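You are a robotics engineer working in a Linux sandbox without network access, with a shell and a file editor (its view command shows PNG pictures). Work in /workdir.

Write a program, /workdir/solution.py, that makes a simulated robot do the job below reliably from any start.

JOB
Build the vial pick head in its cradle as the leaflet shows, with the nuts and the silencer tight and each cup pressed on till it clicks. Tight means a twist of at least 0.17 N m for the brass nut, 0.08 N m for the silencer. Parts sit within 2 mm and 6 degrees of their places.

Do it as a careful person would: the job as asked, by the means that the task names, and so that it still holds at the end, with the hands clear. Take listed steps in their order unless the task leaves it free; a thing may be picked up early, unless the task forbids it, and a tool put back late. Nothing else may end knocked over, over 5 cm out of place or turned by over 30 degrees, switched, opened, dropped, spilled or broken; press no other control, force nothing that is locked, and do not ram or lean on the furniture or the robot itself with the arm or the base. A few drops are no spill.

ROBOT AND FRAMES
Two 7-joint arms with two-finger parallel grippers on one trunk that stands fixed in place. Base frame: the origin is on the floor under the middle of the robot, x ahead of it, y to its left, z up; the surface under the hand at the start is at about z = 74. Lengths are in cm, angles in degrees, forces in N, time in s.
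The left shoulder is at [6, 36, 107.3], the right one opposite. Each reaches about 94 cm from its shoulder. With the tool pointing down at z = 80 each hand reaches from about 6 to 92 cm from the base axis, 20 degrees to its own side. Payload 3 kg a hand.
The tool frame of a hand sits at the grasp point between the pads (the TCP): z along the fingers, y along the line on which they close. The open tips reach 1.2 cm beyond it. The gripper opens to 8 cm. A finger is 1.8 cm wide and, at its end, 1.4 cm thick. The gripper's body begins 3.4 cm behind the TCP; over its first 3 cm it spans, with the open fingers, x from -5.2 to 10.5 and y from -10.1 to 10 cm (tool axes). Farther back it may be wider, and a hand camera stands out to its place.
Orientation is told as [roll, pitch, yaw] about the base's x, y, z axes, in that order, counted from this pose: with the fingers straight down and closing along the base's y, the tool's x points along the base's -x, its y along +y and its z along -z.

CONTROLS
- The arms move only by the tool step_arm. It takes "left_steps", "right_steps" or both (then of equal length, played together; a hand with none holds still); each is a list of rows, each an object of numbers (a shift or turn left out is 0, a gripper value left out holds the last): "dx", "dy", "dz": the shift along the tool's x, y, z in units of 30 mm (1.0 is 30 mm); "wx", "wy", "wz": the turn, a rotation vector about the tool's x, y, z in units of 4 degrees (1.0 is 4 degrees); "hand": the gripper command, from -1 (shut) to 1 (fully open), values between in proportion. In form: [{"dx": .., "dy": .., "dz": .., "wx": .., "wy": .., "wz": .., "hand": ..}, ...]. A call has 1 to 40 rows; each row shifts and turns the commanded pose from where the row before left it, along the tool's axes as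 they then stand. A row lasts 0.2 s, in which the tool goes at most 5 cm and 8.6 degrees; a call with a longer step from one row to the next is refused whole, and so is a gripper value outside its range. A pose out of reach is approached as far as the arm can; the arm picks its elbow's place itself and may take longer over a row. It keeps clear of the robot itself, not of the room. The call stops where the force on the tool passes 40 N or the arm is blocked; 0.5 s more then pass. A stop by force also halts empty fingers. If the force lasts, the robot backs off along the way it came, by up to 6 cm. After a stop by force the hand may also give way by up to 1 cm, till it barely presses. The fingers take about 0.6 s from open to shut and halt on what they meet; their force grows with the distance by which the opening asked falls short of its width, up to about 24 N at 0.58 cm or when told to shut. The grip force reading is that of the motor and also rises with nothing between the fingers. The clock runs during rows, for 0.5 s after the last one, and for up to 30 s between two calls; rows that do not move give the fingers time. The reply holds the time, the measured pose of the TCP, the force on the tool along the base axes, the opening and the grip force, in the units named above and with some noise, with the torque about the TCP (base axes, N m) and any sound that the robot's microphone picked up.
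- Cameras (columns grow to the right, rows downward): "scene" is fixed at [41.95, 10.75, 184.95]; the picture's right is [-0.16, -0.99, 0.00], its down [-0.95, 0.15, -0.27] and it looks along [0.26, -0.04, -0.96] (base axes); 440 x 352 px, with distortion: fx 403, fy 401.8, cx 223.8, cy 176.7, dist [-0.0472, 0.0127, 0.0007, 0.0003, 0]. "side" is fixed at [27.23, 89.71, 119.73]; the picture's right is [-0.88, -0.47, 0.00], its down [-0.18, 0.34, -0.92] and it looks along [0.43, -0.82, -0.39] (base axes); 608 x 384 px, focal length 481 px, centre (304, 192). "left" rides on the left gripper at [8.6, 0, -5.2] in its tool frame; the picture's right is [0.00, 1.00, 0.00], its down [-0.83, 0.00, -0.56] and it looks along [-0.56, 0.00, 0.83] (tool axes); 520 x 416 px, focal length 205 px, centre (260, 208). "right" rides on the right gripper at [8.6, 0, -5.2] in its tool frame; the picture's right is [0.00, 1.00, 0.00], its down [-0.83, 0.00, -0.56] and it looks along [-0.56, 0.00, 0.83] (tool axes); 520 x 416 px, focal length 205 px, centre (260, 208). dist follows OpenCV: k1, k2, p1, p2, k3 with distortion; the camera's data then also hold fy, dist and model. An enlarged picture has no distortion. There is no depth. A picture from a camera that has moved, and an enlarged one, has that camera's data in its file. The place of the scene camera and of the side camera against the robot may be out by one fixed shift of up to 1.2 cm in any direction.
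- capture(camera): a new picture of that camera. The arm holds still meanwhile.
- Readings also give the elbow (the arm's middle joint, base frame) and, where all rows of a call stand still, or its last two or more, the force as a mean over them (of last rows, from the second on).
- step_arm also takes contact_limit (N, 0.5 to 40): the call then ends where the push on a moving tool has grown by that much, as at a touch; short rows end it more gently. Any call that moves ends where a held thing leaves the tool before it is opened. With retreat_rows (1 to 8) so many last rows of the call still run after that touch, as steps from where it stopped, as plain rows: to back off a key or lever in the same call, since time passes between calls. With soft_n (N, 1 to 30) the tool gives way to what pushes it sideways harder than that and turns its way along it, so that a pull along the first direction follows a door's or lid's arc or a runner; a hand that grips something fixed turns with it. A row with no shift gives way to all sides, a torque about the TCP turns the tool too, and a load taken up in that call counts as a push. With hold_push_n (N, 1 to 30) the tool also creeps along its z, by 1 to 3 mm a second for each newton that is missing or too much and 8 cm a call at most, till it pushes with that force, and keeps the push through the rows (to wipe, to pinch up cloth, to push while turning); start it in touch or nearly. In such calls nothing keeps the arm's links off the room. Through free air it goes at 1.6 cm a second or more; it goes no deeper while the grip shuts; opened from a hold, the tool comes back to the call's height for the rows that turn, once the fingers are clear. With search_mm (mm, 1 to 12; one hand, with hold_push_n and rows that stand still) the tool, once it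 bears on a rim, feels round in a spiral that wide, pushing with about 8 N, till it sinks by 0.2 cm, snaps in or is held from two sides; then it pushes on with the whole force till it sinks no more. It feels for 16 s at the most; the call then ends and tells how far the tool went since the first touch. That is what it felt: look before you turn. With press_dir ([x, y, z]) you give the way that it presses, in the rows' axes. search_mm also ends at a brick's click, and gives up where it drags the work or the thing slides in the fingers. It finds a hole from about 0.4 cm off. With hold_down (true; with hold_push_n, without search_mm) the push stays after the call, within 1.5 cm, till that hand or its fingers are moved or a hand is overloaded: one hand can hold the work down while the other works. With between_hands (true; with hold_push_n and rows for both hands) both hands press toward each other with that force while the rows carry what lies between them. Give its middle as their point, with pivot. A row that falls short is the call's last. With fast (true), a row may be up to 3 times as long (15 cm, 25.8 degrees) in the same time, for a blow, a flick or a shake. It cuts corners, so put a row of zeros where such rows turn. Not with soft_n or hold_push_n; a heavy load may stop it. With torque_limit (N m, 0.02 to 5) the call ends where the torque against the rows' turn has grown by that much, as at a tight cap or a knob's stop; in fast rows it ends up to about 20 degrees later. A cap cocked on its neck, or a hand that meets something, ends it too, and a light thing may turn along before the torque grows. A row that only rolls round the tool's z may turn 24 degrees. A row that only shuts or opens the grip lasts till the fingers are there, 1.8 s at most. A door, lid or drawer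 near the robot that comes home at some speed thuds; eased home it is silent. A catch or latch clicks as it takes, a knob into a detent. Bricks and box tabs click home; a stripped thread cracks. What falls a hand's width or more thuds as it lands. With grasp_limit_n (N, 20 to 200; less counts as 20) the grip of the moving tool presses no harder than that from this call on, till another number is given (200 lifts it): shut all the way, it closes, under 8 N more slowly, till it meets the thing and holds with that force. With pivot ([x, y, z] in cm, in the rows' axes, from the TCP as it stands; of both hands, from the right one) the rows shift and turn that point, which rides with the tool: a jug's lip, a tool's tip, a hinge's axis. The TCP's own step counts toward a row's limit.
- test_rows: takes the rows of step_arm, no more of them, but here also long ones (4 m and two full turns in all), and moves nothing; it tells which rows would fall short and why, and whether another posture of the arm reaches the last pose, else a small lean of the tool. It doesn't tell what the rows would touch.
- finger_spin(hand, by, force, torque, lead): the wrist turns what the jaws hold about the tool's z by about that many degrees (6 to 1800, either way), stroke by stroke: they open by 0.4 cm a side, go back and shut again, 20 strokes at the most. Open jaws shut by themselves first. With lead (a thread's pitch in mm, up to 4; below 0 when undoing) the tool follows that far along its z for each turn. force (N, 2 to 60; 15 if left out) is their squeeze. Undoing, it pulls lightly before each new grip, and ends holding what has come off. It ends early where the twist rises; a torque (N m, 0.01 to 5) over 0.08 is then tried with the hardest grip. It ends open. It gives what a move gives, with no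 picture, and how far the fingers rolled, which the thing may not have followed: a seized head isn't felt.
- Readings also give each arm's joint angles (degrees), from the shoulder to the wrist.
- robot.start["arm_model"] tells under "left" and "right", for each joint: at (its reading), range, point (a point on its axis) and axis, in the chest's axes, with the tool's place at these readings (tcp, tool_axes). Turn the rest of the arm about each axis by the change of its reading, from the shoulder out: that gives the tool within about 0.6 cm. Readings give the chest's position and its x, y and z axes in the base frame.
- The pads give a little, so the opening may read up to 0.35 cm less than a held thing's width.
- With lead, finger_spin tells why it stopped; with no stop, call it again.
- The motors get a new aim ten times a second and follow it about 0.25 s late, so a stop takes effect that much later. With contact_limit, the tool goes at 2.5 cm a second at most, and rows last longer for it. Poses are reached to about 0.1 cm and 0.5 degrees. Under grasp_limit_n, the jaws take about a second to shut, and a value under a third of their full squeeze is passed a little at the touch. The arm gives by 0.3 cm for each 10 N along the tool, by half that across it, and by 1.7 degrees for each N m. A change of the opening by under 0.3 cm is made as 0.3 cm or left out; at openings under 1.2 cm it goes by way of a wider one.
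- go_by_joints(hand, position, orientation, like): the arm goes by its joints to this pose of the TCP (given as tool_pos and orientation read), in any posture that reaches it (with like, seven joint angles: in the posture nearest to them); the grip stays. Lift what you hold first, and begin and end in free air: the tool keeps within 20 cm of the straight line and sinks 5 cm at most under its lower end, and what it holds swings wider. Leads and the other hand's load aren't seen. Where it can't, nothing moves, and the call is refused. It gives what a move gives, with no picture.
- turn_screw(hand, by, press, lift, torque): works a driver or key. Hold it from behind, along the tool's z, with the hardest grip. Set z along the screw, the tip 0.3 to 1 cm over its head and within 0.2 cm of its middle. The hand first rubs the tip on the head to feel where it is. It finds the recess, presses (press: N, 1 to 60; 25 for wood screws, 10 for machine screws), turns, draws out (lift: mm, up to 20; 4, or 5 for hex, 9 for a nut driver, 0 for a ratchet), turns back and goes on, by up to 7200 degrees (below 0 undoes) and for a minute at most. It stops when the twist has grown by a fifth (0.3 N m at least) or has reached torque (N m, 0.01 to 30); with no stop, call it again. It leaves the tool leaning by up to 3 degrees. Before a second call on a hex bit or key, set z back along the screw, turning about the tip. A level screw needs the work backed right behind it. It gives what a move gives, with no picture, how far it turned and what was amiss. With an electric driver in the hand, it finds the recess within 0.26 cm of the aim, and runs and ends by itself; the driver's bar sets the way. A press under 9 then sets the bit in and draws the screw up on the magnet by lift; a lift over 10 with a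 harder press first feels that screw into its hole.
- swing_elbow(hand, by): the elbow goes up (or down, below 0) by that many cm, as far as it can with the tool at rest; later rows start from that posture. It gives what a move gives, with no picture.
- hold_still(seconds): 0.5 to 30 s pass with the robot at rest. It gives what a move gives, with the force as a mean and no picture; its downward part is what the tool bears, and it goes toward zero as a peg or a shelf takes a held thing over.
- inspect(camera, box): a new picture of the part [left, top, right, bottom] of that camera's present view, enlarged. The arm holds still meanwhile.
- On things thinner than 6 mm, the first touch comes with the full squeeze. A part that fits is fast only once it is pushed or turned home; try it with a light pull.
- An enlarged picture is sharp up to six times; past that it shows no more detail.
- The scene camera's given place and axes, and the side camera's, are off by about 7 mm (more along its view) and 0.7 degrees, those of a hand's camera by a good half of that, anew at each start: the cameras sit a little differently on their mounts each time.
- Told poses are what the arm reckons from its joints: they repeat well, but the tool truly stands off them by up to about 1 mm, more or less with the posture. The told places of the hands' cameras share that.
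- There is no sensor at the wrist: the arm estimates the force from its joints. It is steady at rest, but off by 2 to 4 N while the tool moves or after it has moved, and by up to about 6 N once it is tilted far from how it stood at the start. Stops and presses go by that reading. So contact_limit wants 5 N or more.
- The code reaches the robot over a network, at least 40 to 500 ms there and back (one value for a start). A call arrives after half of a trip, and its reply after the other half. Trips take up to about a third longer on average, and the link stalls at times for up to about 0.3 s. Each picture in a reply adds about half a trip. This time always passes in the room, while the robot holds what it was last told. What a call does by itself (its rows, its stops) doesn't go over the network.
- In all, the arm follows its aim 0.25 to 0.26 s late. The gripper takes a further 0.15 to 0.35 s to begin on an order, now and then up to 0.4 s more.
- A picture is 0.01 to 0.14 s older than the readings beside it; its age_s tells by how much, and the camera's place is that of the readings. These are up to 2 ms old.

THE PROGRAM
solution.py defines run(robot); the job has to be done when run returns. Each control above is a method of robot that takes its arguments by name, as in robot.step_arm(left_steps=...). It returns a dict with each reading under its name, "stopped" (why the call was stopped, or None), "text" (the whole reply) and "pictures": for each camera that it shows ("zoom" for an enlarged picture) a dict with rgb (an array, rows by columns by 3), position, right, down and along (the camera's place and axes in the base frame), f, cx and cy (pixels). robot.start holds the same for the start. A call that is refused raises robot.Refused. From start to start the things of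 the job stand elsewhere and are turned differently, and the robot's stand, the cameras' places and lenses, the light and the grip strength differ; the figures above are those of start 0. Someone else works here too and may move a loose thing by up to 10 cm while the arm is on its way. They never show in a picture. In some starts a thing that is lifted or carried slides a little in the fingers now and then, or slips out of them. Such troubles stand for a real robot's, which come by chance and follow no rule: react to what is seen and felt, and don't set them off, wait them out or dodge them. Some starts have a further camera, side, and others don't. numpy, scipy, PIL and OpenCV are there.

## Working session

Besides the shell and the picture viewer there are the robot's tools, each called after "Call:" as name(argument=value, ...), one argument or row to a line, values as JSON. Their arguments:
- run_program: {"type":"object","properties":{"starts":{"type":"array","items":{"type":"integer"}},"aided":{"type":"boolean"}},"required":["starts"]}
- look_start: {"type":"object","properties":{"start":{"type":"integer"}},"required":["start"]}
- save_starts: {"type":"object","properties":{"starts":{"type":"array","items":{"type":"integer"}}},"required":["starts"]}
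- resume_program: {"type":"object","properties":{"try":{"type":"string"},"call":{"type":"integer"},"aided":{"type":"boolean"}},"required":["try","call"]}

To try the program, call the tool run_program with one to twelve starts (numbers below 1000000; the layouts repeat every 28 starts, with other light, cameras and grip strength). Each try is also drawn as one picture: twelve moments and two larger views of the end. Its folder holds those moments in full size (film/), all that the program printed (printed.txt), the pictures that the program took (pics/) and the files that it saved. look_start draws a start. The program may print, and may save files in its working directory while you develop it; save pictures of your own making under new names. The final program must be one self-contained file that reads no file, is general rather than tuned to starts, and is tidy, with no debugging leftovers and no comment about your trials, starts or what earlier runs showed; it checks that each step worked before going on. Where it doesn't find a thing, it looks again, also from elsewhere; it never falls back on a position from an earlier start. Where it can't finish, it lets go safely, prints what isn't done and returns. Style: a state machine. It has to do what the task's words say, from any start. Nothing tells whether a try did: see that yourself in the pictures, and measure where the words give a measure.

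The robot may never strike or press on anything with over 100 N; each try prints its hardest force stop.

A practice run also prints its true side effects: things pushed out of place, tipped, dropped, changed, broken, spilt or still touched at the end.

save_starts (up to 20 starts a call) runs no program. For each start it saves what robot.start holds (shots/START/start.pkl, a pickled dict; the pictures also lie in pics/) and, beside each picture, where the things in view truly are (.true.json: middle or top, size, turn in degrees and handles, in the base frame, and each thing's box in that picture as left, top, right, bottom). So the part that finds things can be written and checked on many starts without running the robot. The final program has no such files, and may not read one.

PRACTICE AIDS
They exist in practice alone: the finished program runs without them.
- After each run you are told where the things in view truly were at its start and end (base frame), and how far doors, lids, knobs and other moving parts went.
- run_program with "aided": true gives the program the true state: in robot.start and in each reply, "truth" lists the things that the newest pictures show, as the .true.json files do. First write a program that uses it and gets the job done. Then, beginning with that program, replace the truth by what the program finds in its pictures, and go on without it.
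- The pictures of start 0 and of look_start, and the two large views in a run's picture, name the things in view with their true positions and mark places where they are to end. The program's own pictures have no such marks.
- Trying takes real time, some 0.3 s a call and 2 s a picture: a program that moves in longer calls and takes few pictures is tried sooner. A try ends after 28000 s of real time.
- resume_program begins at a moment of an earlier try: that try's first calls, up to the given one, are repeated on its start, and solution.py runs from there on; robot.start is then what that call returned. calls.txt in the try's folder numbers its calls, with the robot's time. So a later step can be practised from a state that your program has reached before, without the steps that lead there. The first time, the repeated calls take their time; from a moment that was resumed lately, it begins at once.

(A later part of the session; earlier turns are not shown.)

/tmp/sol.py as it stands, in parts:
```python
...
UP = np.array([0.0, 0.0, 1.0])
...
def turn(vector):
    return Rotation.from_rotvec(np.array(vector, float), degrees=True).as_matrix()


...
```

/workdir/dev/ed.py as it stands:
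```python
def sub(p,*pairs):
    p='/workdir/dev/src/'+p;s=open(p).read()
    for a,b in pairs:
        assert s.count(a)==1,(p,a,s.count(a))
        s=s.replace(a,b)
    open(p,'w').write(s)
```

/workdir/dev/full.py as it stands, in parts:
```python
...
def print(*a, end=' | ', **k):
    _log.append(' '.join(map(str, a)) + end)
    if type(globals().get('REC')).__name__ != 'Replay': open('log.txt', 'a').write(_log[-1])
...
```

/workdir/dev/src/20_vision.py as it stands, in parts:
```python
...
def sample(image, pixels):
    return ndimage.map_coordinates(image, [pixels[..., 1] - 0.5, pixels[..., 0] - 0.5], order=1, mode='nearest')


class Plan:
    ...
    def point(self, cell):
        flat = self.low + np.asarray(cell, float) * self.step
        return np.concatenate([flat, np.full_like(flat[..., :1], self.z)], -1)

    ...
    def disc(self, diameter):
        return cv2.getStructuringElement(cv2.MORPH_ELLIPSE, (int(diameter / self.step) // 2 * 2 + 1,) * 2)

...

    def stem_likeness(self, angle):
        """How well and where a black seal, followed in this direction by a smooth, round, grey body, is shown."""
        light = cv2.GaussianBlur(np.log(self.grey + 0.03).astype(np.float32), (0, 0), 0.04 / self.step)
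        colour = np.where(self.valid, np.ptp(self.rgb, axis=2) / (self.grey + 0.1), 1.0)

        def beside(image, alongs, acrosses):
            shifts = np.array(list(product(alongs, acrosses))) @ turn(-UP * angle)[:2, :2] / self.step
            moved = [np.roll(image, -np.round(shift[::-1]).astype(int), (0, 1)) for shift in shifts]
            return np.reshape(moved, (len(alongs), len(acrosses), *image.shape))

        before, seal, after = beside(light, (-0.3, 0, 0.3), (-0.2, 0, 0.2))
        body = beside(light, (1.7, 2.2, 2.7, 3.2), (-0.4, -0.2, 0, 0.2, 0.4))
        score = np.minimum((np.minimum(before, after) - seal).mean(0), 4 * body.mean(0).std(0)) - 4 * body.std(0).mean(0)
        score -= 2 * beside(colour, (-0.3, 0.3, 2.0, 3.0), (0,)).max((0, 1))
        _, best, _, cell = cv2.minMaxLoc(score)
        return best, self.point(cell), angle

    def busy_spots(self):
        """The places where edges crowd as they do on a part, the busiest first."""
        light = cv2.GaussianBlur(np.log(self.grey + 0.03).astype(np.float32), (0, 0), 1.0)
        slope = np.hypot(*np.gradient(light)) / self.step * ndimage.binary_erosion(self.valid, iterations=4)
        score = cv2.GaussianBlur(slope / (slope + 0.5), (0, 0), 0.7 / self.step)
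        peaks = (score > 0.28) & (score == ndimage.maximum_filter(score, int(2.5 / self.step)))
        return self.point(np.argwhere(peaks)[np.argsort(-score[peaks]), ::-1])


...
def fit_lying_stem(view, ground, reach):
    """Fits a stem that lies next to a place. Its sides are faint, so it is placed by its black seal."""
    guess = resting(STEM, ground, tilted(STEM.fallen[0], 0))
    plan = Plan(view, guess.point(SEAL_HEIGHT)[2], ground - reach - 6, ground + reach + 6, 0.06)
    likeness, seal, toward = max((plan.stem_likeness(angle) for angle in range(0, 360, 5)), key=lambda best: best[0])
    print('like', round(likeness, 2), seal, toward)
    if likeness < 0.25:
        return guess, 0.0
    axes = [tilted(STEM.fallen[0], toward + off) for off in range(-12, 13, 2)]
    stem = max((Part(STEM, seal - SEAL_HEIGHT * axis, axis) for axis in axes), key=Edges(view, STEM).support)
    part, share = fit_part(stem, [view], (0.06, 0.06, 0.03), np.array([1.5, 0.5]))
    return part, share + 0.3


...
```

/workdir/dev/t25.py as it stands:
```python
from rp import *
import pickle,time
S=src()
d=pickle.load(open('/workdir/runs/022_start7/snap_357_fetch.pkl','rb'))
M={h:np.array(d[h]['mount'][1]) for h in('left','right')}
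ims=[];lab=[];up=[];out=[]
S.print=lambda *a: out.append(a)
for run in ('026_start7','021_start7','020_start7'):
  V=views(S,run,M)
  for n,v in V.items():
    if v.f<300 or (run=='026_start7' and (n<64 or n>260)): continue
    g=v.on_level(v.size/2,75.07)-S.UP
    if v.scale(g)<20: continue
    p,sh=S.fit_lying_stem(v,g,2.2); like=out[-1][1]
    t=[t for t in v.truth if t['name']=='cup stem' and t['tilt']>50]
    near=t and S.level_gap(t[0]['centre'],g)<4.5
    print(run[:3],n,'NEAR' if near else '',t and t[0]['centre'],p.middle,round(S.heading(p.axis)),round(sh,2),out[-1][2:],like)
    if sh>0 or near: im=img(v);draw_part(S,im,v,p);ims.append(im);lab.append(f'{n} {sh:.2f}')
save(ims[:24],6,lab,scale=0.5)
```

```bash
kill -- -$(cat /tmp/bash_jobs.1000/dc3d8ef167a8/pid); cd /workdir/dev; python3 - <<'E'
from ed import sub
s=open('src/20_vision.py').read()
a=s.index('    def stem_likeness'); b=s.index('    def busy_spots')
s=s[:a]+'''    def best_stem(self):
        """Where and in which direction a black seal is best followed by a smooth, round, grey body, and how well."""
        light = cv2.GaussianBlur(np.log(self.grey + 0.03).astype(np.float32), (0, 0), 0.04 / self.step)
        colour = np.ptp(self.rgb, axis=2) / (self.grey + 0.1)
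        dark = cv2.morphologyEx(light, cv2.MORPH_BLACKHAT, self.disc(0.5)) * self.valid
        cells = np.argwhere(dark > 0.6)[:, ::-1]
        cells, best = cells[::len(cells) // 1500 + 1], (0.0, None, 0)

        def beside(image, alongs, acrosses):
            shifts = np.array(list(product(alongs, acrosses))) @ turn(-UP * angle)[:2, :2] / self.step
            return sample(image, cells + 0.5 + shifts[:, None]).reshape(len(alongs), len(acrosses), -1)

        for angle in range(0, 360 if len(cells) else 0, 6):
            before, seal, after = beside(light, (-0.3, 0, 0.3), (-0.2, 0, 0.2))
            body = beside(light, (1.7, 2.2, 2.7, 3.2), (-0.4, -0.2, 0, 0.2, 0.4))
            spigot = (before + after).mean(0) / 2
            flaws = np.array([0.8 / np.maximum((np.minimum(before, after) - seal).mean(0), 0.01),
                              0.1 / (body.mean(0).std(0) + 0.001), body.std(0).mean(0) / 0.08,
                              np.abs(spigot - body[:, 1:4].mean((0, 1))) / 0.5,
                              beside(colour, (-0.3, 0.3, 2.0, 3.0), (0,)).mean((0, 1)) / 0.15])
            score = (beside(self.valid, (-0.3, 3.2), (-0.5, 0.5)).min((0, 1)) > 0) / np.sqrt((flaws ** 2).mean(0))
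            if score.max() > best[0]:
                best = (score.max(), self.point(cells[score.argmax()]), angle)
                self.dbg = flaws[:, score.argmax()]
        return best

'''+s[b:]
open('src/20_vision.py','w').write(s)
sub('20_vision.py',("max((plan.stem_likeness(angle) for angle in range(0, 360, 5)), key=lambda best: best[0])","plan.best_stem()"),
("print('like', round(likeness, 2), seal, toward)","print('like', round(likeness, 2), seal, toward, getattr(plan, 'dbg', 0))"),
("if likeness < 0.25","if likeness < 1.0"))
E
sed -i 's/n>260/n>200/' t25.py
time timeout 400 python3 t25.py | sed 's/array//g' | awk '{ if ($NF>0.8 || /NEAR/) print; else n++ } END {print n, "weak"}'
```

```text
026 64  [66.6, 26.0, 74.8] [77.23  9.13 74.86] 0 0.0 (([77.07,  5.55, 75.09]), 132, ([0.71, 0.67, 1.17, 1.73, 0.44], dtype=float32)) 0.95
026 71 NEAR [66.2, 26.8, 74.8] [66.57 26.79 74.88] 57 0.57 (([65.35, 25.09, 75.09]), 66, ([0.6 , 0.33, 0.18, 0.25, 0.13], dtype=float32)) 2.92
026 72  [66.2, 26.8, 74.8] [60.96 45.45 74.87] 22 0.44 (([59.02, 44.69, 75.09]), 12, ([0.95, 1.06, 1.  , 0.95, 0.16], dtype=float32)) 1.12
026 73 NEAR [66.2, 26.8, 74.8] [66.6  26.77 74.88] 56 0.54 (([65.29, 25.12, 75.09]), 66, ([0.64, 0.3 , 0.15, 0.19, 0.13], dtype=float32)) 2.94
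026 74  [66.2, 26.8, 74.8] [49.38 43.01 74.85] 77 0.44 (([48.91, 41.1 , 75.09]), 90, ([1.46, 0.35, 0.85, 0.31, 0.87], dtype=float32)) 1.14
026 75  [66.2, 26.8, 74.8] [51.52 38.65 74.86] 70 0.54 (([50.77, 36.81, 75.09]), 78, ([0.86, 0.59, 0.36, 0.03, 0.83], dtype=float32)) 1.62
026 76  [66.2, 26.8, 74.8] [51.56 38.68 74.86] 65 0.52 (([50.77, 36.82, 75.09]), 78, ([0.87, 0.59, 0.38, 0.01, 0.82], dtype=float32)) 1.61
026 77  [66.2, 26.8, 74.8] [65.86 27.07 74.86] 74 0.58 (([65.31, 25.11, 75.09]), 66, ([0.57, 0.3 , 0.15, 0.19, 0.3 ], dtype=float32)) 2.97
026 78  [66.2, 26.8, 74.8] [52.49  5.18 74.86] 0 0.0 (([51.61,  5.32, 75.09]), 246, ([1.43, 0.87, 1.34, 0.46, 0.65], dtype=float32)) 0.98
026 79  [66.2, 26.8, 74.8] [64.93 23.09 74.86] -104 0.52 (([65.47, 25.06, 75.09]), 264, ([0.73, 1.01, 1.07, 0.87, 0.12], dtype=float32)) 1.2
026 80  [66.2, 26.8, 74.8] [61.22 23.42 74.86] 1 0.51 (([59.21, 23.21, 75.09]), 0, ([1.08, 0.29, 0.14, 1.12, 0.09], dtype=float32)) 1.41
026 84  [66.2, 26.8, 74.8] [74.9  -4.76 74.88] 9 0.73 (([72.83, -5.14, 75.09]), 6, ([1.15, 1.13, 0.44, 0.66, 0.14], dtype=float32)) 1.24
026 85  [66.2, 26.8, 74.8] [64.27  7.45 74.86] -27 0.7 (([62.51,  8.46, 75.09]), 342, ([0.81, 0.97, 1.39, 0.17, 0.22], dtype=float32)) 1.18
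026 86  [66.2, 26.8, 74.8] [74.86 -4.85 74.87] 7 0.72 (([72.83, -5.13, 75.09]), 6, ([1.19, 1.18, 0.44, 0.66, 0.12], dtype=float32)) 1.2
026 87  [66.2, 26.8, 74.8] [71.28  5.38 74.86] 0 0.0 (([77.  , 12.9 , 75.09]), 90, ([2.37, 0.43, 0.  , 0.09, 0.2 ], dtype=float32)) 0.92
026 88  [66.2, 26.8, 74.8] [71.45  1.48 74.86] 0 0.0 (([76.69, -2.04, 75.09]), 324, ([1.35, 1.03, 1.62, 0.13, 0.12], dtype=float32)) 0.95
026 89  [66.2, 26.8, 74.8] [74.88 -4.73 74.87] 11 0.74 (([72.85, -5.16, 75.09]), 6, ([1.35, 1.12, 0.44, 0.65, 0.15], dtype=float32)) 1.16
026 90  [66.2, 26.8, 74.8] [ 94.3  -19.78  74.87] -20 0.61 (([ 92.33, -19.13,  75.09]), 354, ([1.46, 1.07, 0.34, 0.85, 0.74], dtype=float32)) 1.03
026 93  [66.2, 26.8, 74.8] [74.82  0.36 74.86] 98 0.68 (([75.22, -1.61, 75.09]), 90, ([1.2 , 0.34, 0.32, 0.35, 0.43], dtype=float32)) 1.59
026 94  [66.2, 26.8, 74.8] [78.99 -4.78 74.86] 166 0.73 (([80.98, -5.27, 75.09]), 174, ([1.72, 0.68, 0.76, 0.51, 0.1 ], dtype=float32)) 1.08
026 95  [66.2, 26.8, 74.8] [102.91 -15.31  74.86] 1 0.63 (([100.9 , -15.28,  75.09]), 0, ([0.9 , 0.41, 0.  , 0.09, 0.31], dtype=float32)) 2.16
026 96  [66.2, 26.8, 74.8] [93.78 -5.41 74.86] 0 0.0 (([98.84, -2.93, 75.09]), 12, ([1.32, 0.93, 1.27, 1.03, 0.25], dtype=float32)) 0.97
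026 97  [66.2, 26.8, 74.8] [102.18 -14.6   74.87] 2 0.66 (([100.13, -14.68,  75.09]), 0, ([1.12, 0.18, 0.  , 0.16, 0.33], dtype=float32)) 1.88
026 98  [66.2, 26.8, 74.8] [96.47 -4.76 74.87] -6 0.58 (([94.44, -4.47, 75.09]), 354, ([1.44, 0.42, 1.37, 0.12, 0.04], dtype=float32)) 1.1
026 102  [66.2, 26.8, 74.8] [74.85 -4.73 74.87] 12 0.68 (([72.84, -5.14, 75.09]), 6, ([1.28, 1.22, 0.39, 0.61, 0.16], dtype=float32)) 1.17
026 103  [66.2, 26.8, 74.8] [64.31  9.19 74.87] 29 0.74 (([62.51,  8.21, 75.09]), 36, ([1.08, 0.65, 1.29, 0.47, 0.45], dtype=float32)) 1.16
026 107  [66.2, 26.8, 74.8] [51.13 20.44 74.86] 0 0.0 (([50.31, 18.9 , 75.09]), 96, ([1.64, 0.86, 1.07, 0.19, 0.81], dtype=float32)) 0.97
026 108  [66.2, 26.8, 74.8] [ 50.06 -14.61  74.86] -91 0.46 (([ 50.04, -12.59,  75.09]), 264, ([1.11, 0.86, 1.  , 0.38, 0.66], dtype=float32)) 1.19
026 109  [66.2, 26.8, 74.8] [74.06 -3.56 74.88] 65 0.58 (([73.09, -5.33, 75.09]), 72, ([1.44, 1.  , 0.96, 0.29, 0.1 ], dtype=float32)) 1.1
026 110  [66.2, 26.8, 74.8] [ 50.08 -14.62  74.86] -91 0.48 (([ 50.09, -12.64,  75.09]), 258, ([1.06, 0.86, 1.14, 0.54, 0.69], dtype=float32)) 1.13
026 111  [66.2, 26.8, 74.8] [78.05 14.26 74.86] 94 0.55 (([78.19, 12.22, 75.09]), 96, ([1.3 , 0.34, 0.74, 0.54, 0.18], dtype=float32)) 1.36
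026 112  [66.2, 26.8, 74.8] [78.4  13.57 74.85] 78 0.58 (([78.01, 11.59, 75.09]), 90, ([1.56, 0.36, 0.  , 0.36, 0.19], dtype=float32)) 1.35
026 113  [66.2, 26.8, 74.8] [74.07 -3.57 74.86] 63 0.6 (([73.09, -5.33, 75.09]), 72, ([1.44, 1.13, 0.83, 0.26, 0.1 ], dtype=float32)) 1.1
026 114  [66.2, 26.8, 74.8] [72.8  22.52 74.87] -97 0.58 (([73.11, 24.51, 75.09]), 270, ([1.64, 1.11, 0.19, 0.38, 0.09], dtype=float32)) 1.1
026 119  [66.2, 26.8, 74.8] [74.95 -4.71 74.87] 10 0.74 (([72.9 , -5.06, 75.09]), 6, ([1.52, 1.08, 0.48, 0.64, 0.13], dtype=float32)) 1.1
026 122  [66.2, 26.8, 74.8] [64.2   7.47 74.86] -36 0.66 (([62.55,  8.67, 75.09]), 336, ([0.96, 0.94, 1.36, 0.3 , 0.25], dtype=float32)) 1.15
026 123  [66.2, 26.8, 74.8] [78.87 -5.66 74.86] -167 0.67 (([80.88, -5.27, 75.09]), 198, ([1.46, 1.01, 1.01, 0.5 , 0.15], dtype=float32)) 1.06
026 124  [66.2, 26.8, 74.8] [96.35 -5.24 74.84] 12 0.59 (([94.43, -5.79, 75.09]), 6, ([1.3 , 0.6 , 0.51, 0.01, 0.05], dtype=float32)) 1.47
026 127  [66.2, 26.8, 74.8] [81.16  6.51 74.85] 86 0.89 (([80.97,  4.51, 75.09]), 90, ([1.06, 0.4 , 0.  , 0.11, 0.16], dtype=float32)) 1.94
026 128  [66.2, 26.8, 74.8] [79.02 -4.78 74.86] 168 0.73 (([80.99, -5.16, 75.09]), 174, ([1.47, 0.93, 0.59, 0.4 , 0.11], dtype=float32)) 1.19
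026 129  [66.2, 26.8, 74.8] [93.95 -1.84 74.86] 0 0.0 (([98.95, -3.44, 75.09]), 348, ([1.23, 1.38, 1.09, 1.04, 0.29], dtype=float32)) 0.93
026 130  [66.2, 26.8, 74.8] [103.02 -16.02  74.85] 11 0.67 (([101.07, -16.52,  75.09]), 0, ([0.95, 0.59, 0.  , 0.04, 0.12], dtype=float32)) 1.98
026 131  [66.2, 26.8, 74.8] [103.03 -16.19  74.86] 8 0.63 (([101.04, -16.49,  75.09]), 0, ([0.99, 0.53, 0.  , 0.  , 0.55], dtype=float32)) 1.79
026 132  [66.2, 26.8, 74.8] [102.28 -16.17  74.87] -10 0.67 (([100.27, -15.8 ,  75.09]), 0, ([1.05, 1.21, 0.92, 0.62, 0.79], dtype=float32)) 1.06
026 133  [66.2, 26.8, 74.8] [96.46 -5.12 74.87] 10 0.76 (([94.42, -5.48, 75.09]), 0, ([1.34, 0.94, 0.72, 0.04, 0.06], dtype=float32)) 1.25
026 134  [66.2, 26.8, 74.8] [97.19  9.65 74.86] 7 0.69 (([95.15,  9.49, 75.09]), 0, ([1.2 , 0.92, 1.56, 0.04, 0.26], dtype=float32)) 1.02
026 138  [66.2, 26.8, 74.8] [74.91 -4.73 74.87] 12 0.72 (([72.87, -5.13, 75.09]), 6, ([1.28, 1.19, 0.42, 0.66, 0.12], dtype=float32)) 1.17
026 139  [66.2, 26.8, 74.8] [64.17  9.26 74.86] 34 0.76 (([62.52,  8.15, 75.09]), 36, ([1.01, 0.58, 1.43, 0.53, 0.45], dtype=float32)) 1.13
026 140  [66.2, 26.8, 74.8] [71.24  6.16 74.86] 0 0.0 (([77.02, 12.9 , 75.09]), 90, ([2.58, 0.63, 0.  , 0.13, 0.21], dtype=float32)) 0.84
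026 141  [66.2, 26.8, 74.8] [71.25  3.11 74.86] 0 0.0 (([76.67, -2.09, 75.09]), 138, ([1.13, 1.9 , 1.31, 0.  , 0.15], dtype=float32)) 0.87
026 142  [66.2, 26.8, 74.8] [74.84 -4.67 74.86] 13 0.73 (([72.88, -5.1 , 75.09]), 6, ([1.46, 1.19, 0.43, 0.62, 0.18], dtype=float32)) 1.1
026 143  [66.2, 26.8, 74.8] [ 92.39 -15.62  74.86] 0 0.0 (([ 92.41, -19.08,  75.09]), 354, ([1.63, 1.03, 0.36, 0.88, 0.79], dtype=float32)) 0.97
026 144  [66.2, 26.8, 74.8] [96.41 -5.17 74.84] 8 0.7 (([94.46, -5.54, 75.09]), 0, ([1.1 , 0.97, 0.68, 0.02, 0.06], dtype=float32)) 1.38
026 148 NEAR [66.2, 26.8, 74.8] [66.24 26.84 74.85] 61 0.97 (([65.11, 25.12, 75.09]), 66, ([0.65, 0.3 , 0.24, 0.14, 0.14], dtype=float32)) 2.86
026 149  [66.2, 26.8, 74.8] [63.01 41.65 74.86] 0 0.0 (([61.59, 44.31, 75.09]), 228, ([0.8 , 1.08, 1.78, 1.1 , 0.05], dtype=float32)) 0.9
026 150  [66.2, 26.8, 74.8] [66.74  7.85 74.86] 0 0.0 (([64.36,  8.41, 75.09]), 6, ([1.61, 1.07, 1.45, 0.06, 0.37], dtype=float32)) 0.91
026 151 NEAR [66.2, 26.8, 74.8] [66.23 26.84 74.86] 61 0.92 (([65.1 , 25.11, 75.09]), 66, ([0.67, 0.3 , 0.15, 0.04, 0.17], dtype=float32)) 2.9
026 158 NEAR [66.3, 27.3, 74.8] [66.74 27.33 74.87] 59 0.71 (([65.49, 25.66, 75.09]), 60, ([0.62, 0.33, 0.38, 0.17, 0.1 ], dtype=float32)) 2.72
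026 159  [66.3, 27.3, 74.8] [60.96 37.19 74.85] -14 0.45 (([59.04, 37.62, 75.09]), 0, ([0.83, 1.15, 0.92, 1.1 , 0.07], dtype=float32)) 1.11
026 160 NEAR [66.3, 27.3, 74.8] [66.64 27.35 74.87] 54 0.51 (([65.43, 25.68, 75.09]), 60, ([0.62, 0.36, 0.39, 0.12, 0.1 ], dtype=float32)) 2.68
026 161  [66.3, 27.3, 74.8] [48.93 43.68 74.85] 76 0.43 (([48.53, 41.78, 75.09]), 90, ([1.43, 0.35, 0.82, 0.23, 0.75], dtype=float32)) 1.21
026 162  [66.3, 27.3, 74.8] [51.19 39.44 74.86] 67 0.5 (([50.38, 37.59, 75.09]), 78, ([0.88, 0.42, 0.39, 0.12, 0.81], dtype=float32)) 1.68
026 163  [66.3, 27.3, 74.8] [51.2  39.45 74.87] 70 0.57 (([50.45, 37.56, 75.09]), 78, ([0.79, 0.64, 0.37, 0.01, 0.85], dtype=float32)) 1.63
026 164  [66.3, 27.3, 74.8] [50.06  4.48 74.85] -125 0.45 (([51.27,  6.07, 75.09]), 246, ([1.38, 0.87, 1.29, 0.39, 0.66], dtype=float32)) 1.01
026 165  [66.3, 27.3, 74.8] [66.72 27.36 74.89] 59 0.79 (([65.5 , 25.65, 75.09]), 60, ([0.6 , 0.32, 0.39, 0.2 , 0.13], dtype=float32)) 2.73
026 166  [66.3, 27.3, 74.8] [66.28 27.35 74.85] 56 0.73 (([65.12, 25.79, 75.09]), 66, ([1.17, 0.21, 0.51, 0.31, 0.34], dtype=float32)) 1.63
026 167  [66.3, 27.3, 74.8] [60.92 41.12 74.84] -11 0.41 (([59.02, 41.52, 75.09]), 0, ([0.84, 1.02, 1.03, 1.08, 0.08], dtype=float32)) 1.12
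026 172  [66.3, 27.3, 74.8] [74.95 -4.75 74.87] 11 0.71 (([72.91, -5.12, 75.09]), 6, ([1.26, 1.18, 0.41, 0.68, 0.18], dtype=float32)) 1.17
026 173  [66.3, 27.3, 74.8] [64.44  7.66 74.88] -24 0.6 (([62.56,  8.46, 75.09]), 342, ([0.84, 0.97, 1.34, 0.14, 0.22], dtype=float32)) 1.19
026 174  [66.3, 27.3, 74.8] [74.92 -4.78 74.86] 10 0.71 (([72.92, -5.12, 75.09]), 6, ([1.34, 1.25, 0.45, 0.65, 0.11], dtype=float32)) 1.12
026 175  [66.3, 27.3, 74.8] [71.44  5.89 74.86] 0 0.0 (([77.1 , 12.93, 75.09]), 90, ([2.29, 0.92, 0.  , 0.03, 0.34], dtype=float32)) 0.9
026 176  [66.3, 27.3, 74.8] [96.41 -5.2  74.84] 8 0.73 (([94.45, -5.53, 75.09]), 0, ([1.12, 1.03, 0.44, 0.06, 0.05], dtype=float32)) 1.42
026 177  [66.3, 27.3, 74.8] [98.83 -7.59 74.84] -82 0.63 (([98.61, -5.62, 75.09]), 270, ([1.93, 0.2 , 0.39, 0.04, 0.05], dtype=float32)) 1.13
026 178  [66.3, 27.3, 74.8] [ 95.74 -19.36  74.84] -4 0.68 (([ 93.75, -19.24,  75.09]), 354, ([1.51, 0.86, 0.42, 0.12, 0.82], dtype=float32)) 1.14
026 182 NEAR [66.3, 27.3, 74.8] [66.29 27.31 74.86] 60 0.95 (([65.14, 25.6 , 75.09]), 66, ([0.64, 0.27, 0.4 , 0.04, 0.17], dtype=float32)) 2.71
026 183  [66.3, 27.3, 74.8] [63.01 41.94 74.86] 0 0.0 (([62.25, 43.7 , 75.09]), 42, ([1.31, 1.58, 1.17, 0.84, 0.03], dtype=float32)) 0.89
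026 184  [66.3, 27.3, 74.8] [66.8   7.83 74.86] 0 0.0 (([64.36,  8.39, 75.09]), 6, ([1.66, 1.08, 1.39, 0.03, 0.37], dtype=float32)) 0.91
026 185 NEAR [66.3, 27.3, 74.8] [66.29 27.3  74.85] 59 0.93 (([65.13, 25.61, 75.09]), 66, ([0.64, 0.26, 0.4 , 0.09, 0.16], dtype=float32)) 2.72
026 192 NEAR [66.3, 27.9, 74.8] [66.82 28.01 74.87] 55 0.71 (([65.5 , 26.4 , 75.09]), 60, ([0.61, 0.38, 0.12, 0.1 , 0.12], dtype=float32)) 3.0
026 193  [66.3, 27.9, 74.8] [61.13 41.2  74.88] -10 0.38 (([59.07, 41.51, 75.09]), 0, ([0.78, 1.13, 0.96, 1.06, 0.06], dtype=float32)) 1.13
026 194 NEAR [66.3, 27.9, 74.8] [66.82 28.01 74.87] 55 0.68 (([65.51, 26.4 , 75.09]), 60, ([0.62, 0.36, 0.09, 0.1 , 0.1 ], dtype=float32)) 3.04
026 195  [66.3, 27.9, 74.8] [48.4  44.28 74.87] 93 0.44 (([48.59, 42.22, 75.09]), 90, ([1.53, 0.4 , 0.95, 0.23, 0.74], dtype=float32)) 1.12
026 196  [66.3, 27.9, 74.8] [51.29 39.86 74.86] 67 0.5 (([50.48, 38.  , 75.09]), 78, ([0.85, 0.42, 0.47, 0.13, 0.85], dtype=float32)) 1.64
026 197  [66.3, 27.9, 74.8] [51.27 39.85 74.86] 67 0.45 (([50.48, 38.01, 75.09]), 78, ([0.89, 0.44, 0.46, 0.2 , 0.82], dtype=float32)) 1.62
026 198  [66.3, 27.9, 74.8] [66.83 27.97 74.87] 56 0.8 (([65.57, 26.35, 75.09]), 60, ([0.62, 0.34, 0.09, 0.11, 0.15], dtype=float32)) 3.03
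026 199  [66.3, 27.9, 74.8] [51.89  6.59 74.86] 0 0.0 (([50.29,  6.37, 75.09]), 342, ([1.72, 1.09, 0.82, 0.44, 0.64], dtype=float32)) 0.96
026 200  [66.3, 27.9, 74.8] [64.84 24.52 74.87] -106 0.57 (([65.4 , 26.46, 75.09]), 264, ([0.87, 0.34, 0.98, 0.48, 0.15], dtype=float32)) 1.55
021 3  [66.6, 26.0, 74.8] [66.2  26.32 74.86] 69 0.71 (([65.53, 24.41, 75.09]), 72, ([0.64, 0.21, 0.37, 0.07, 0.16], dtype=float32)) 2.84
021 4  [66.6, 26.0, 74.8] [61.11 41.22 74.87] -10 0.46 (([59.12, 41.55, 75.09]), 0, ([0.83, 1.03, 1.03, 1.03, 0.09], dtype=float32)) 1.14
021 8  [66.6, 26.0, 74.8] [66.67 26.2  74.86] 72 0.68 (([66.05, 24.25, 75.09]), 66, ([0.59, 0.34, 0.43, 0.14, 0.12], dtype=float32)) 2.69
021 10  [66.6, 26.0, 74.8] [52.6  39.39 74.87] 70 0.52 (([51.84, 37.48, 75.09]), 78, ([0.97, 0.64, 0.21, 0.08, 0.75], dtype=float32)) 1.6
021 11  [66.6, 26.0, 74.8] [53.72  5.96 74.86] 0 0.0 (([52.72,  5.8 , 75.09]), 240, ([1.34, 0.98, 1.43, 0.64, 0.58], dtype=float32)) 0.95
021 13  [66.6, 26.0, 74.8] [65.81 26.32 74.86] 83 0.77 (([65.53, 24.38, 75.09]), 72, ([0.59, 0.21, 0.39, 0.07, 0.09], dtype=float32)) 2.99
021 14  [66.6, 26.0, 74.8] [61.11 37.21 74.86] -13 0.38 (([59.15, 37.64, 75.09]), 0, ([0.87, 1.08, 1.  , 1.09, 0.12], dtype=float32)) 1.1
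021 15  [66.6, 26.0, 74.8] [77.68 10.72 74.87] 87 0.68 (([77.66,  8.67, 75.09]), 90, ([1.68, 0.4 , 1.14, 0.7 , 0.22], dtype=float32)) 1.02
021 16  [66.6, 26.0, 74.8] [66.67 26.2  74.86] 72 0.7 (([66.05, 24.25, 75.09]), 66, ([0.6 , 0.35, 0.4 , 0.15, 0.11], dtype=float32)) 2.72
021 19 NEAR [66.6, 26.0, 74.8] [66.62 26.03 74.84] 65 0.95 (([65.75, 24.07, 75.09]), 72, ([0.64, 0.32, 0.38, 0.  , 0.2 ], dtype=float32)) 2.68
021 20  [66.6, 26.0, 74.8] [61.23 41.16 74.87] 5 0.35 (([59.19, 41.03, 75.09]), 0, ([0.92, 0.72, 1.14, 1.02, 0.09], dtype=float32)) 1.16
021 21 NEAR [66.6, 26.0, 74.8] [64.35 32.69 74.87] 91 0.72 (([64.24, 30.6 , 75.09]), 90, ([0.64, 0.44, 0.  , 0.  , 0.11], dtype=float32)) 2.86
021 22  [66.6, 26.0, 74.8] [53.43 46.97 74.86] -92 0.5 (([53.59, 48.99, 75.09]), 270, ([0.82, 0.47, 0.24, 0.75, 0.52], dtype=float32)) 1.68
021 24  [66.6, 26.0, 74.8] [72.8  22.59 74.86] -96 0.66 (([73.16, 24.62, 75.09]), 270, ([1.42, 1.33, 0.1 , 0.31, 0.07], dtype=float32)) 1.13
021 25  [66.6, 26.0, 74.8] [64.39 32.66 74.85] 90 0.57 (([64.42, 30.55, 75.09]), 84, ([0.7 , 0.43, 0.66, 0.22, 0.15], dtype=float32)) 2.06
021 26  [66.6, 26.0, 74.8] [61.2  45.53 74.87] 1 0.55 (([59.15, 45.56, 75.09]), 6, ([1.37, 0.46, 0.4 , 0.89, 0.15], dtype=float32)) 1.28
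021 27  [66.6, 26.0, 74.8] [64.37 32.67 74.86] 90 0.52 (([64.44, 30.59, 75.09]), 84, ([0.72, 0.42, 0.68, 0.22, 0.09], dtype=float32)) 2.03
021 28  [66.6, 26.0, 74.8] [64.38 32.66 74.85] 90 0.51 (([64.43, 30.55, 75.09]), 84, ([0.77, 0.41, 0.73, 0.14, 0.08], dtype=float32)) 1.95
021 31  [66.6, 26.0, 74.8] [67.15 26.37 74.88] 65 0.78 (([66.09, 24.56, 75.09]), 66, ([0.84, 0.42, 0.43, 0.02, 0.24], dtype=float32)) 2.11
021 32  [66.6, 26.0, 74.8] [65.55 40.03 74.85] 86 0.43 (([65.57, 38.  , 75.09]), 96, ([1.08, 0.56, 0.41, 0.16, 0.17], dtype=float32)) 1.72
021 33 NEAR [66.6, 26.0, 74.8] [67.17 26.39 74.89] 64 0.72 (([66.12, 24.54, 75.09]), 66, ([0.8 , 0.43, 0.42, 0.01, 0.13], dtype=float32)) 2.21
021 34  [66.6, 26.0, 74.8] [50.89 27.37 74.86] 0 0.0 (([49.65, 24.27, 75.09]), 96, ([1.37, 0.6 , 1.54, 0.23, 0.82], dtype=float32)) 0.97
021 35  [66.6, 26.0, 74.8] [52.68 29.43 74.86] 0 0.0 (([49.7 , 24.29, 75.09]), 96, ([1.4 , 0.72, 1.35, 0.06, 0.84], dtype=float32)) 1.0
021 36  [66.6, 26.0, 74.8] [67.17 26.34 74.87] 64 0.7 (([66.17, 24.53, 75.09]), 66, ([0.8 , 0.42, 0.37, 0.01, 0.18], dtype=float32)) 2.24
021 37  [66.6, 26.0, 74.8] [61.16 22.91 74.86] 1 0.7 (([59.14, 22.9 , 75.09]), 0, ([0.73, 0.18, 0.09, 0.16, 0.07], dtype=float32)) 2.88
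021 38  [66.6, 26.0, 74.8] [78.19 13.39 74.87] 93 0.6 (([78.33, 11.35, 75.09]), 96, ([1.26, 0.52, 1.27, 0.51, 0.24], dtype=float32)) 1.15
021 39  [66.6, 26.0, 74.8] [78.16 13.42 74.85] 93 0.68 (([78.34, 11.38, 75.09]), 96, ([1.49, 0.56, 1.06, 0.33, 0.19], dtype=float32)) 1.15
021 40  [66.6, 26.0, 74.8] [48.68 -8.89 74.86] -117 0.47 (([49.52, -7.09, 75.09]), 252, ([1.03, 0.87, 1.25, 0.67, 0.68], dtype=float32)) 1.08
021 45  [66.6, 26.0, 74.8] [74.92 -4.75 74.89] 10 0.76 (([72.8 , -5.13, 75.09]), 6, ([1.24, 1.18, 0.43, 0.64, 0.11], dtype=float32)) 1.19
021 46  [66.6, 26.0, 74.8] [62.99 -0.16 74.88] -121 0.72 (([63.92,  1.6 , 75.09]), 252, ([0.7 , 0.84, 0.55, 0.3 , 0.13], dtype=float32)) 1.77
021 50 NEAR [66.6, 26.0, 74.8] [66.58 26.05 74.86] 65 1.0 (([65.56, 24.22, 75.09]), 72, ([0.66, 0.28, 0.4 , 0.16, 0.12], dtype=float32)) 2.66
021 51  [66.6, 26.0, 74.8] [62.99 41.56 74.86] 0 0.0 (([61.57, 44.04, 75.09]), 270, ([1.12, 1.36, 0.92, 1.43, 0.07], dtype=float32)) 0.91
021 53 NEAR [66.6, 26.0, 74.8] [66.59 26.05 74.85] 65 1.02 (([65.56, 24.24, 75.09]), 72, ([0.64, 0.27, 0.34, 0.15, 0.12], dtype=float32)) 2.79
021 70  [66.6, 26.0, 74.8] [72.35 27.05 74.87] 104 0.68 (([72.81, 25.12, 75.09]), 108, ([1.25, 1.59, 0.56, 0.43, 0.09], dtype=float32)) 1.04
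021 83  [66.6, 26.0, 74.8] [66.72 26.39 74.87] 76 0.75 (([66.2 , 24.39, 75.09]), 66, ([0.78, 0.47, 0.51, 0.09, 0.16], dtype=float32)) 2.11
021 84  [66.6, 26.0, 74.8] [66.24 34.32 74.85] -100 0.49 (([66.6 , 36.38, 75.09]), 270, ([1.3 , 0.6 , 0.  , 0.15, 0.14], dtype=float32)) 1.54
021 85  [66.6, 26.0, 74.8] [62.87 14.52 74.85] -135 0.68 (([64.4 , 15.92, 75.09]), 228, ([0.73, 0.66, 1.04, 1.27, 0.51], dtype=float32)) 1.13
021 88  [66.6, 26.0, 74.8] [62.51 14.69 74.86] 0 0.0 (([64.45, 15.61, 75.09]), 252, ([2.1 , 1.35, 0.74, 0.36, 0.07], dtype=float32)) 0.85
021 94  [66.6, 26.0, 74.8] [72.86 -0.47 74.92] -96 0.75 (([72.98,  1.62, 75.09]), 270, ([2.12, 0.54, 0.19, 0.  , 0.14], dtype=float32)) 1.01
021 95  [66.6, 26.0, 74.8] [71.62 -4.54 74.88] -97 0.74 (([71.78, -2.52, 75.09]), 270, ([1.44, 0.42, 0.  , 0.02, 0.09], dtype=float32)) 1.49
020 4  [] [64.36 33.84 74.88] -93 0.47 (([64.52, 35.92, 75.09]), 276, ([0.83, 0.41, 0.42, 0.16, 0.08], dtype=float32)) 2.17
020 10  [] [63.68 -4.55 74.89] -62 0.63 (([62.77, -2.64, 75.09]), 300, ([0.82, 0.7 , 0.24, 0.48, 0.1 ], dtype=float32)) 1.85
020 16  [] [62.87 -2.18 74.87] -55 0.78 (([61.7 , -0.45, 75.09]), 318, ([0.92, 1.06, 0.68, 0.33, 0.09], dtype=float32)) 1.4
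020 19  [] [65.38 34.74 74.87] 88 0.42 (([65.14, 32.7 , 75.09]), 90, ([0.84, 0.56, 0.35, 0.24, 0.12], dtype=float32)) 2.03
020 29  [66.6, 26.0, 74.8] [62.32 42.33 74.86] -85 0.59 (([62.13, 44.34, 75.09]), 282, ([1.05, 1.2 , 0.73, 0.11, 0.37], dtype=float32)) 1.24
21 weakbash: kill: (-5135) - No such process

real	1m8.431s
user	0m52.203s
sys	0m16.354s
```

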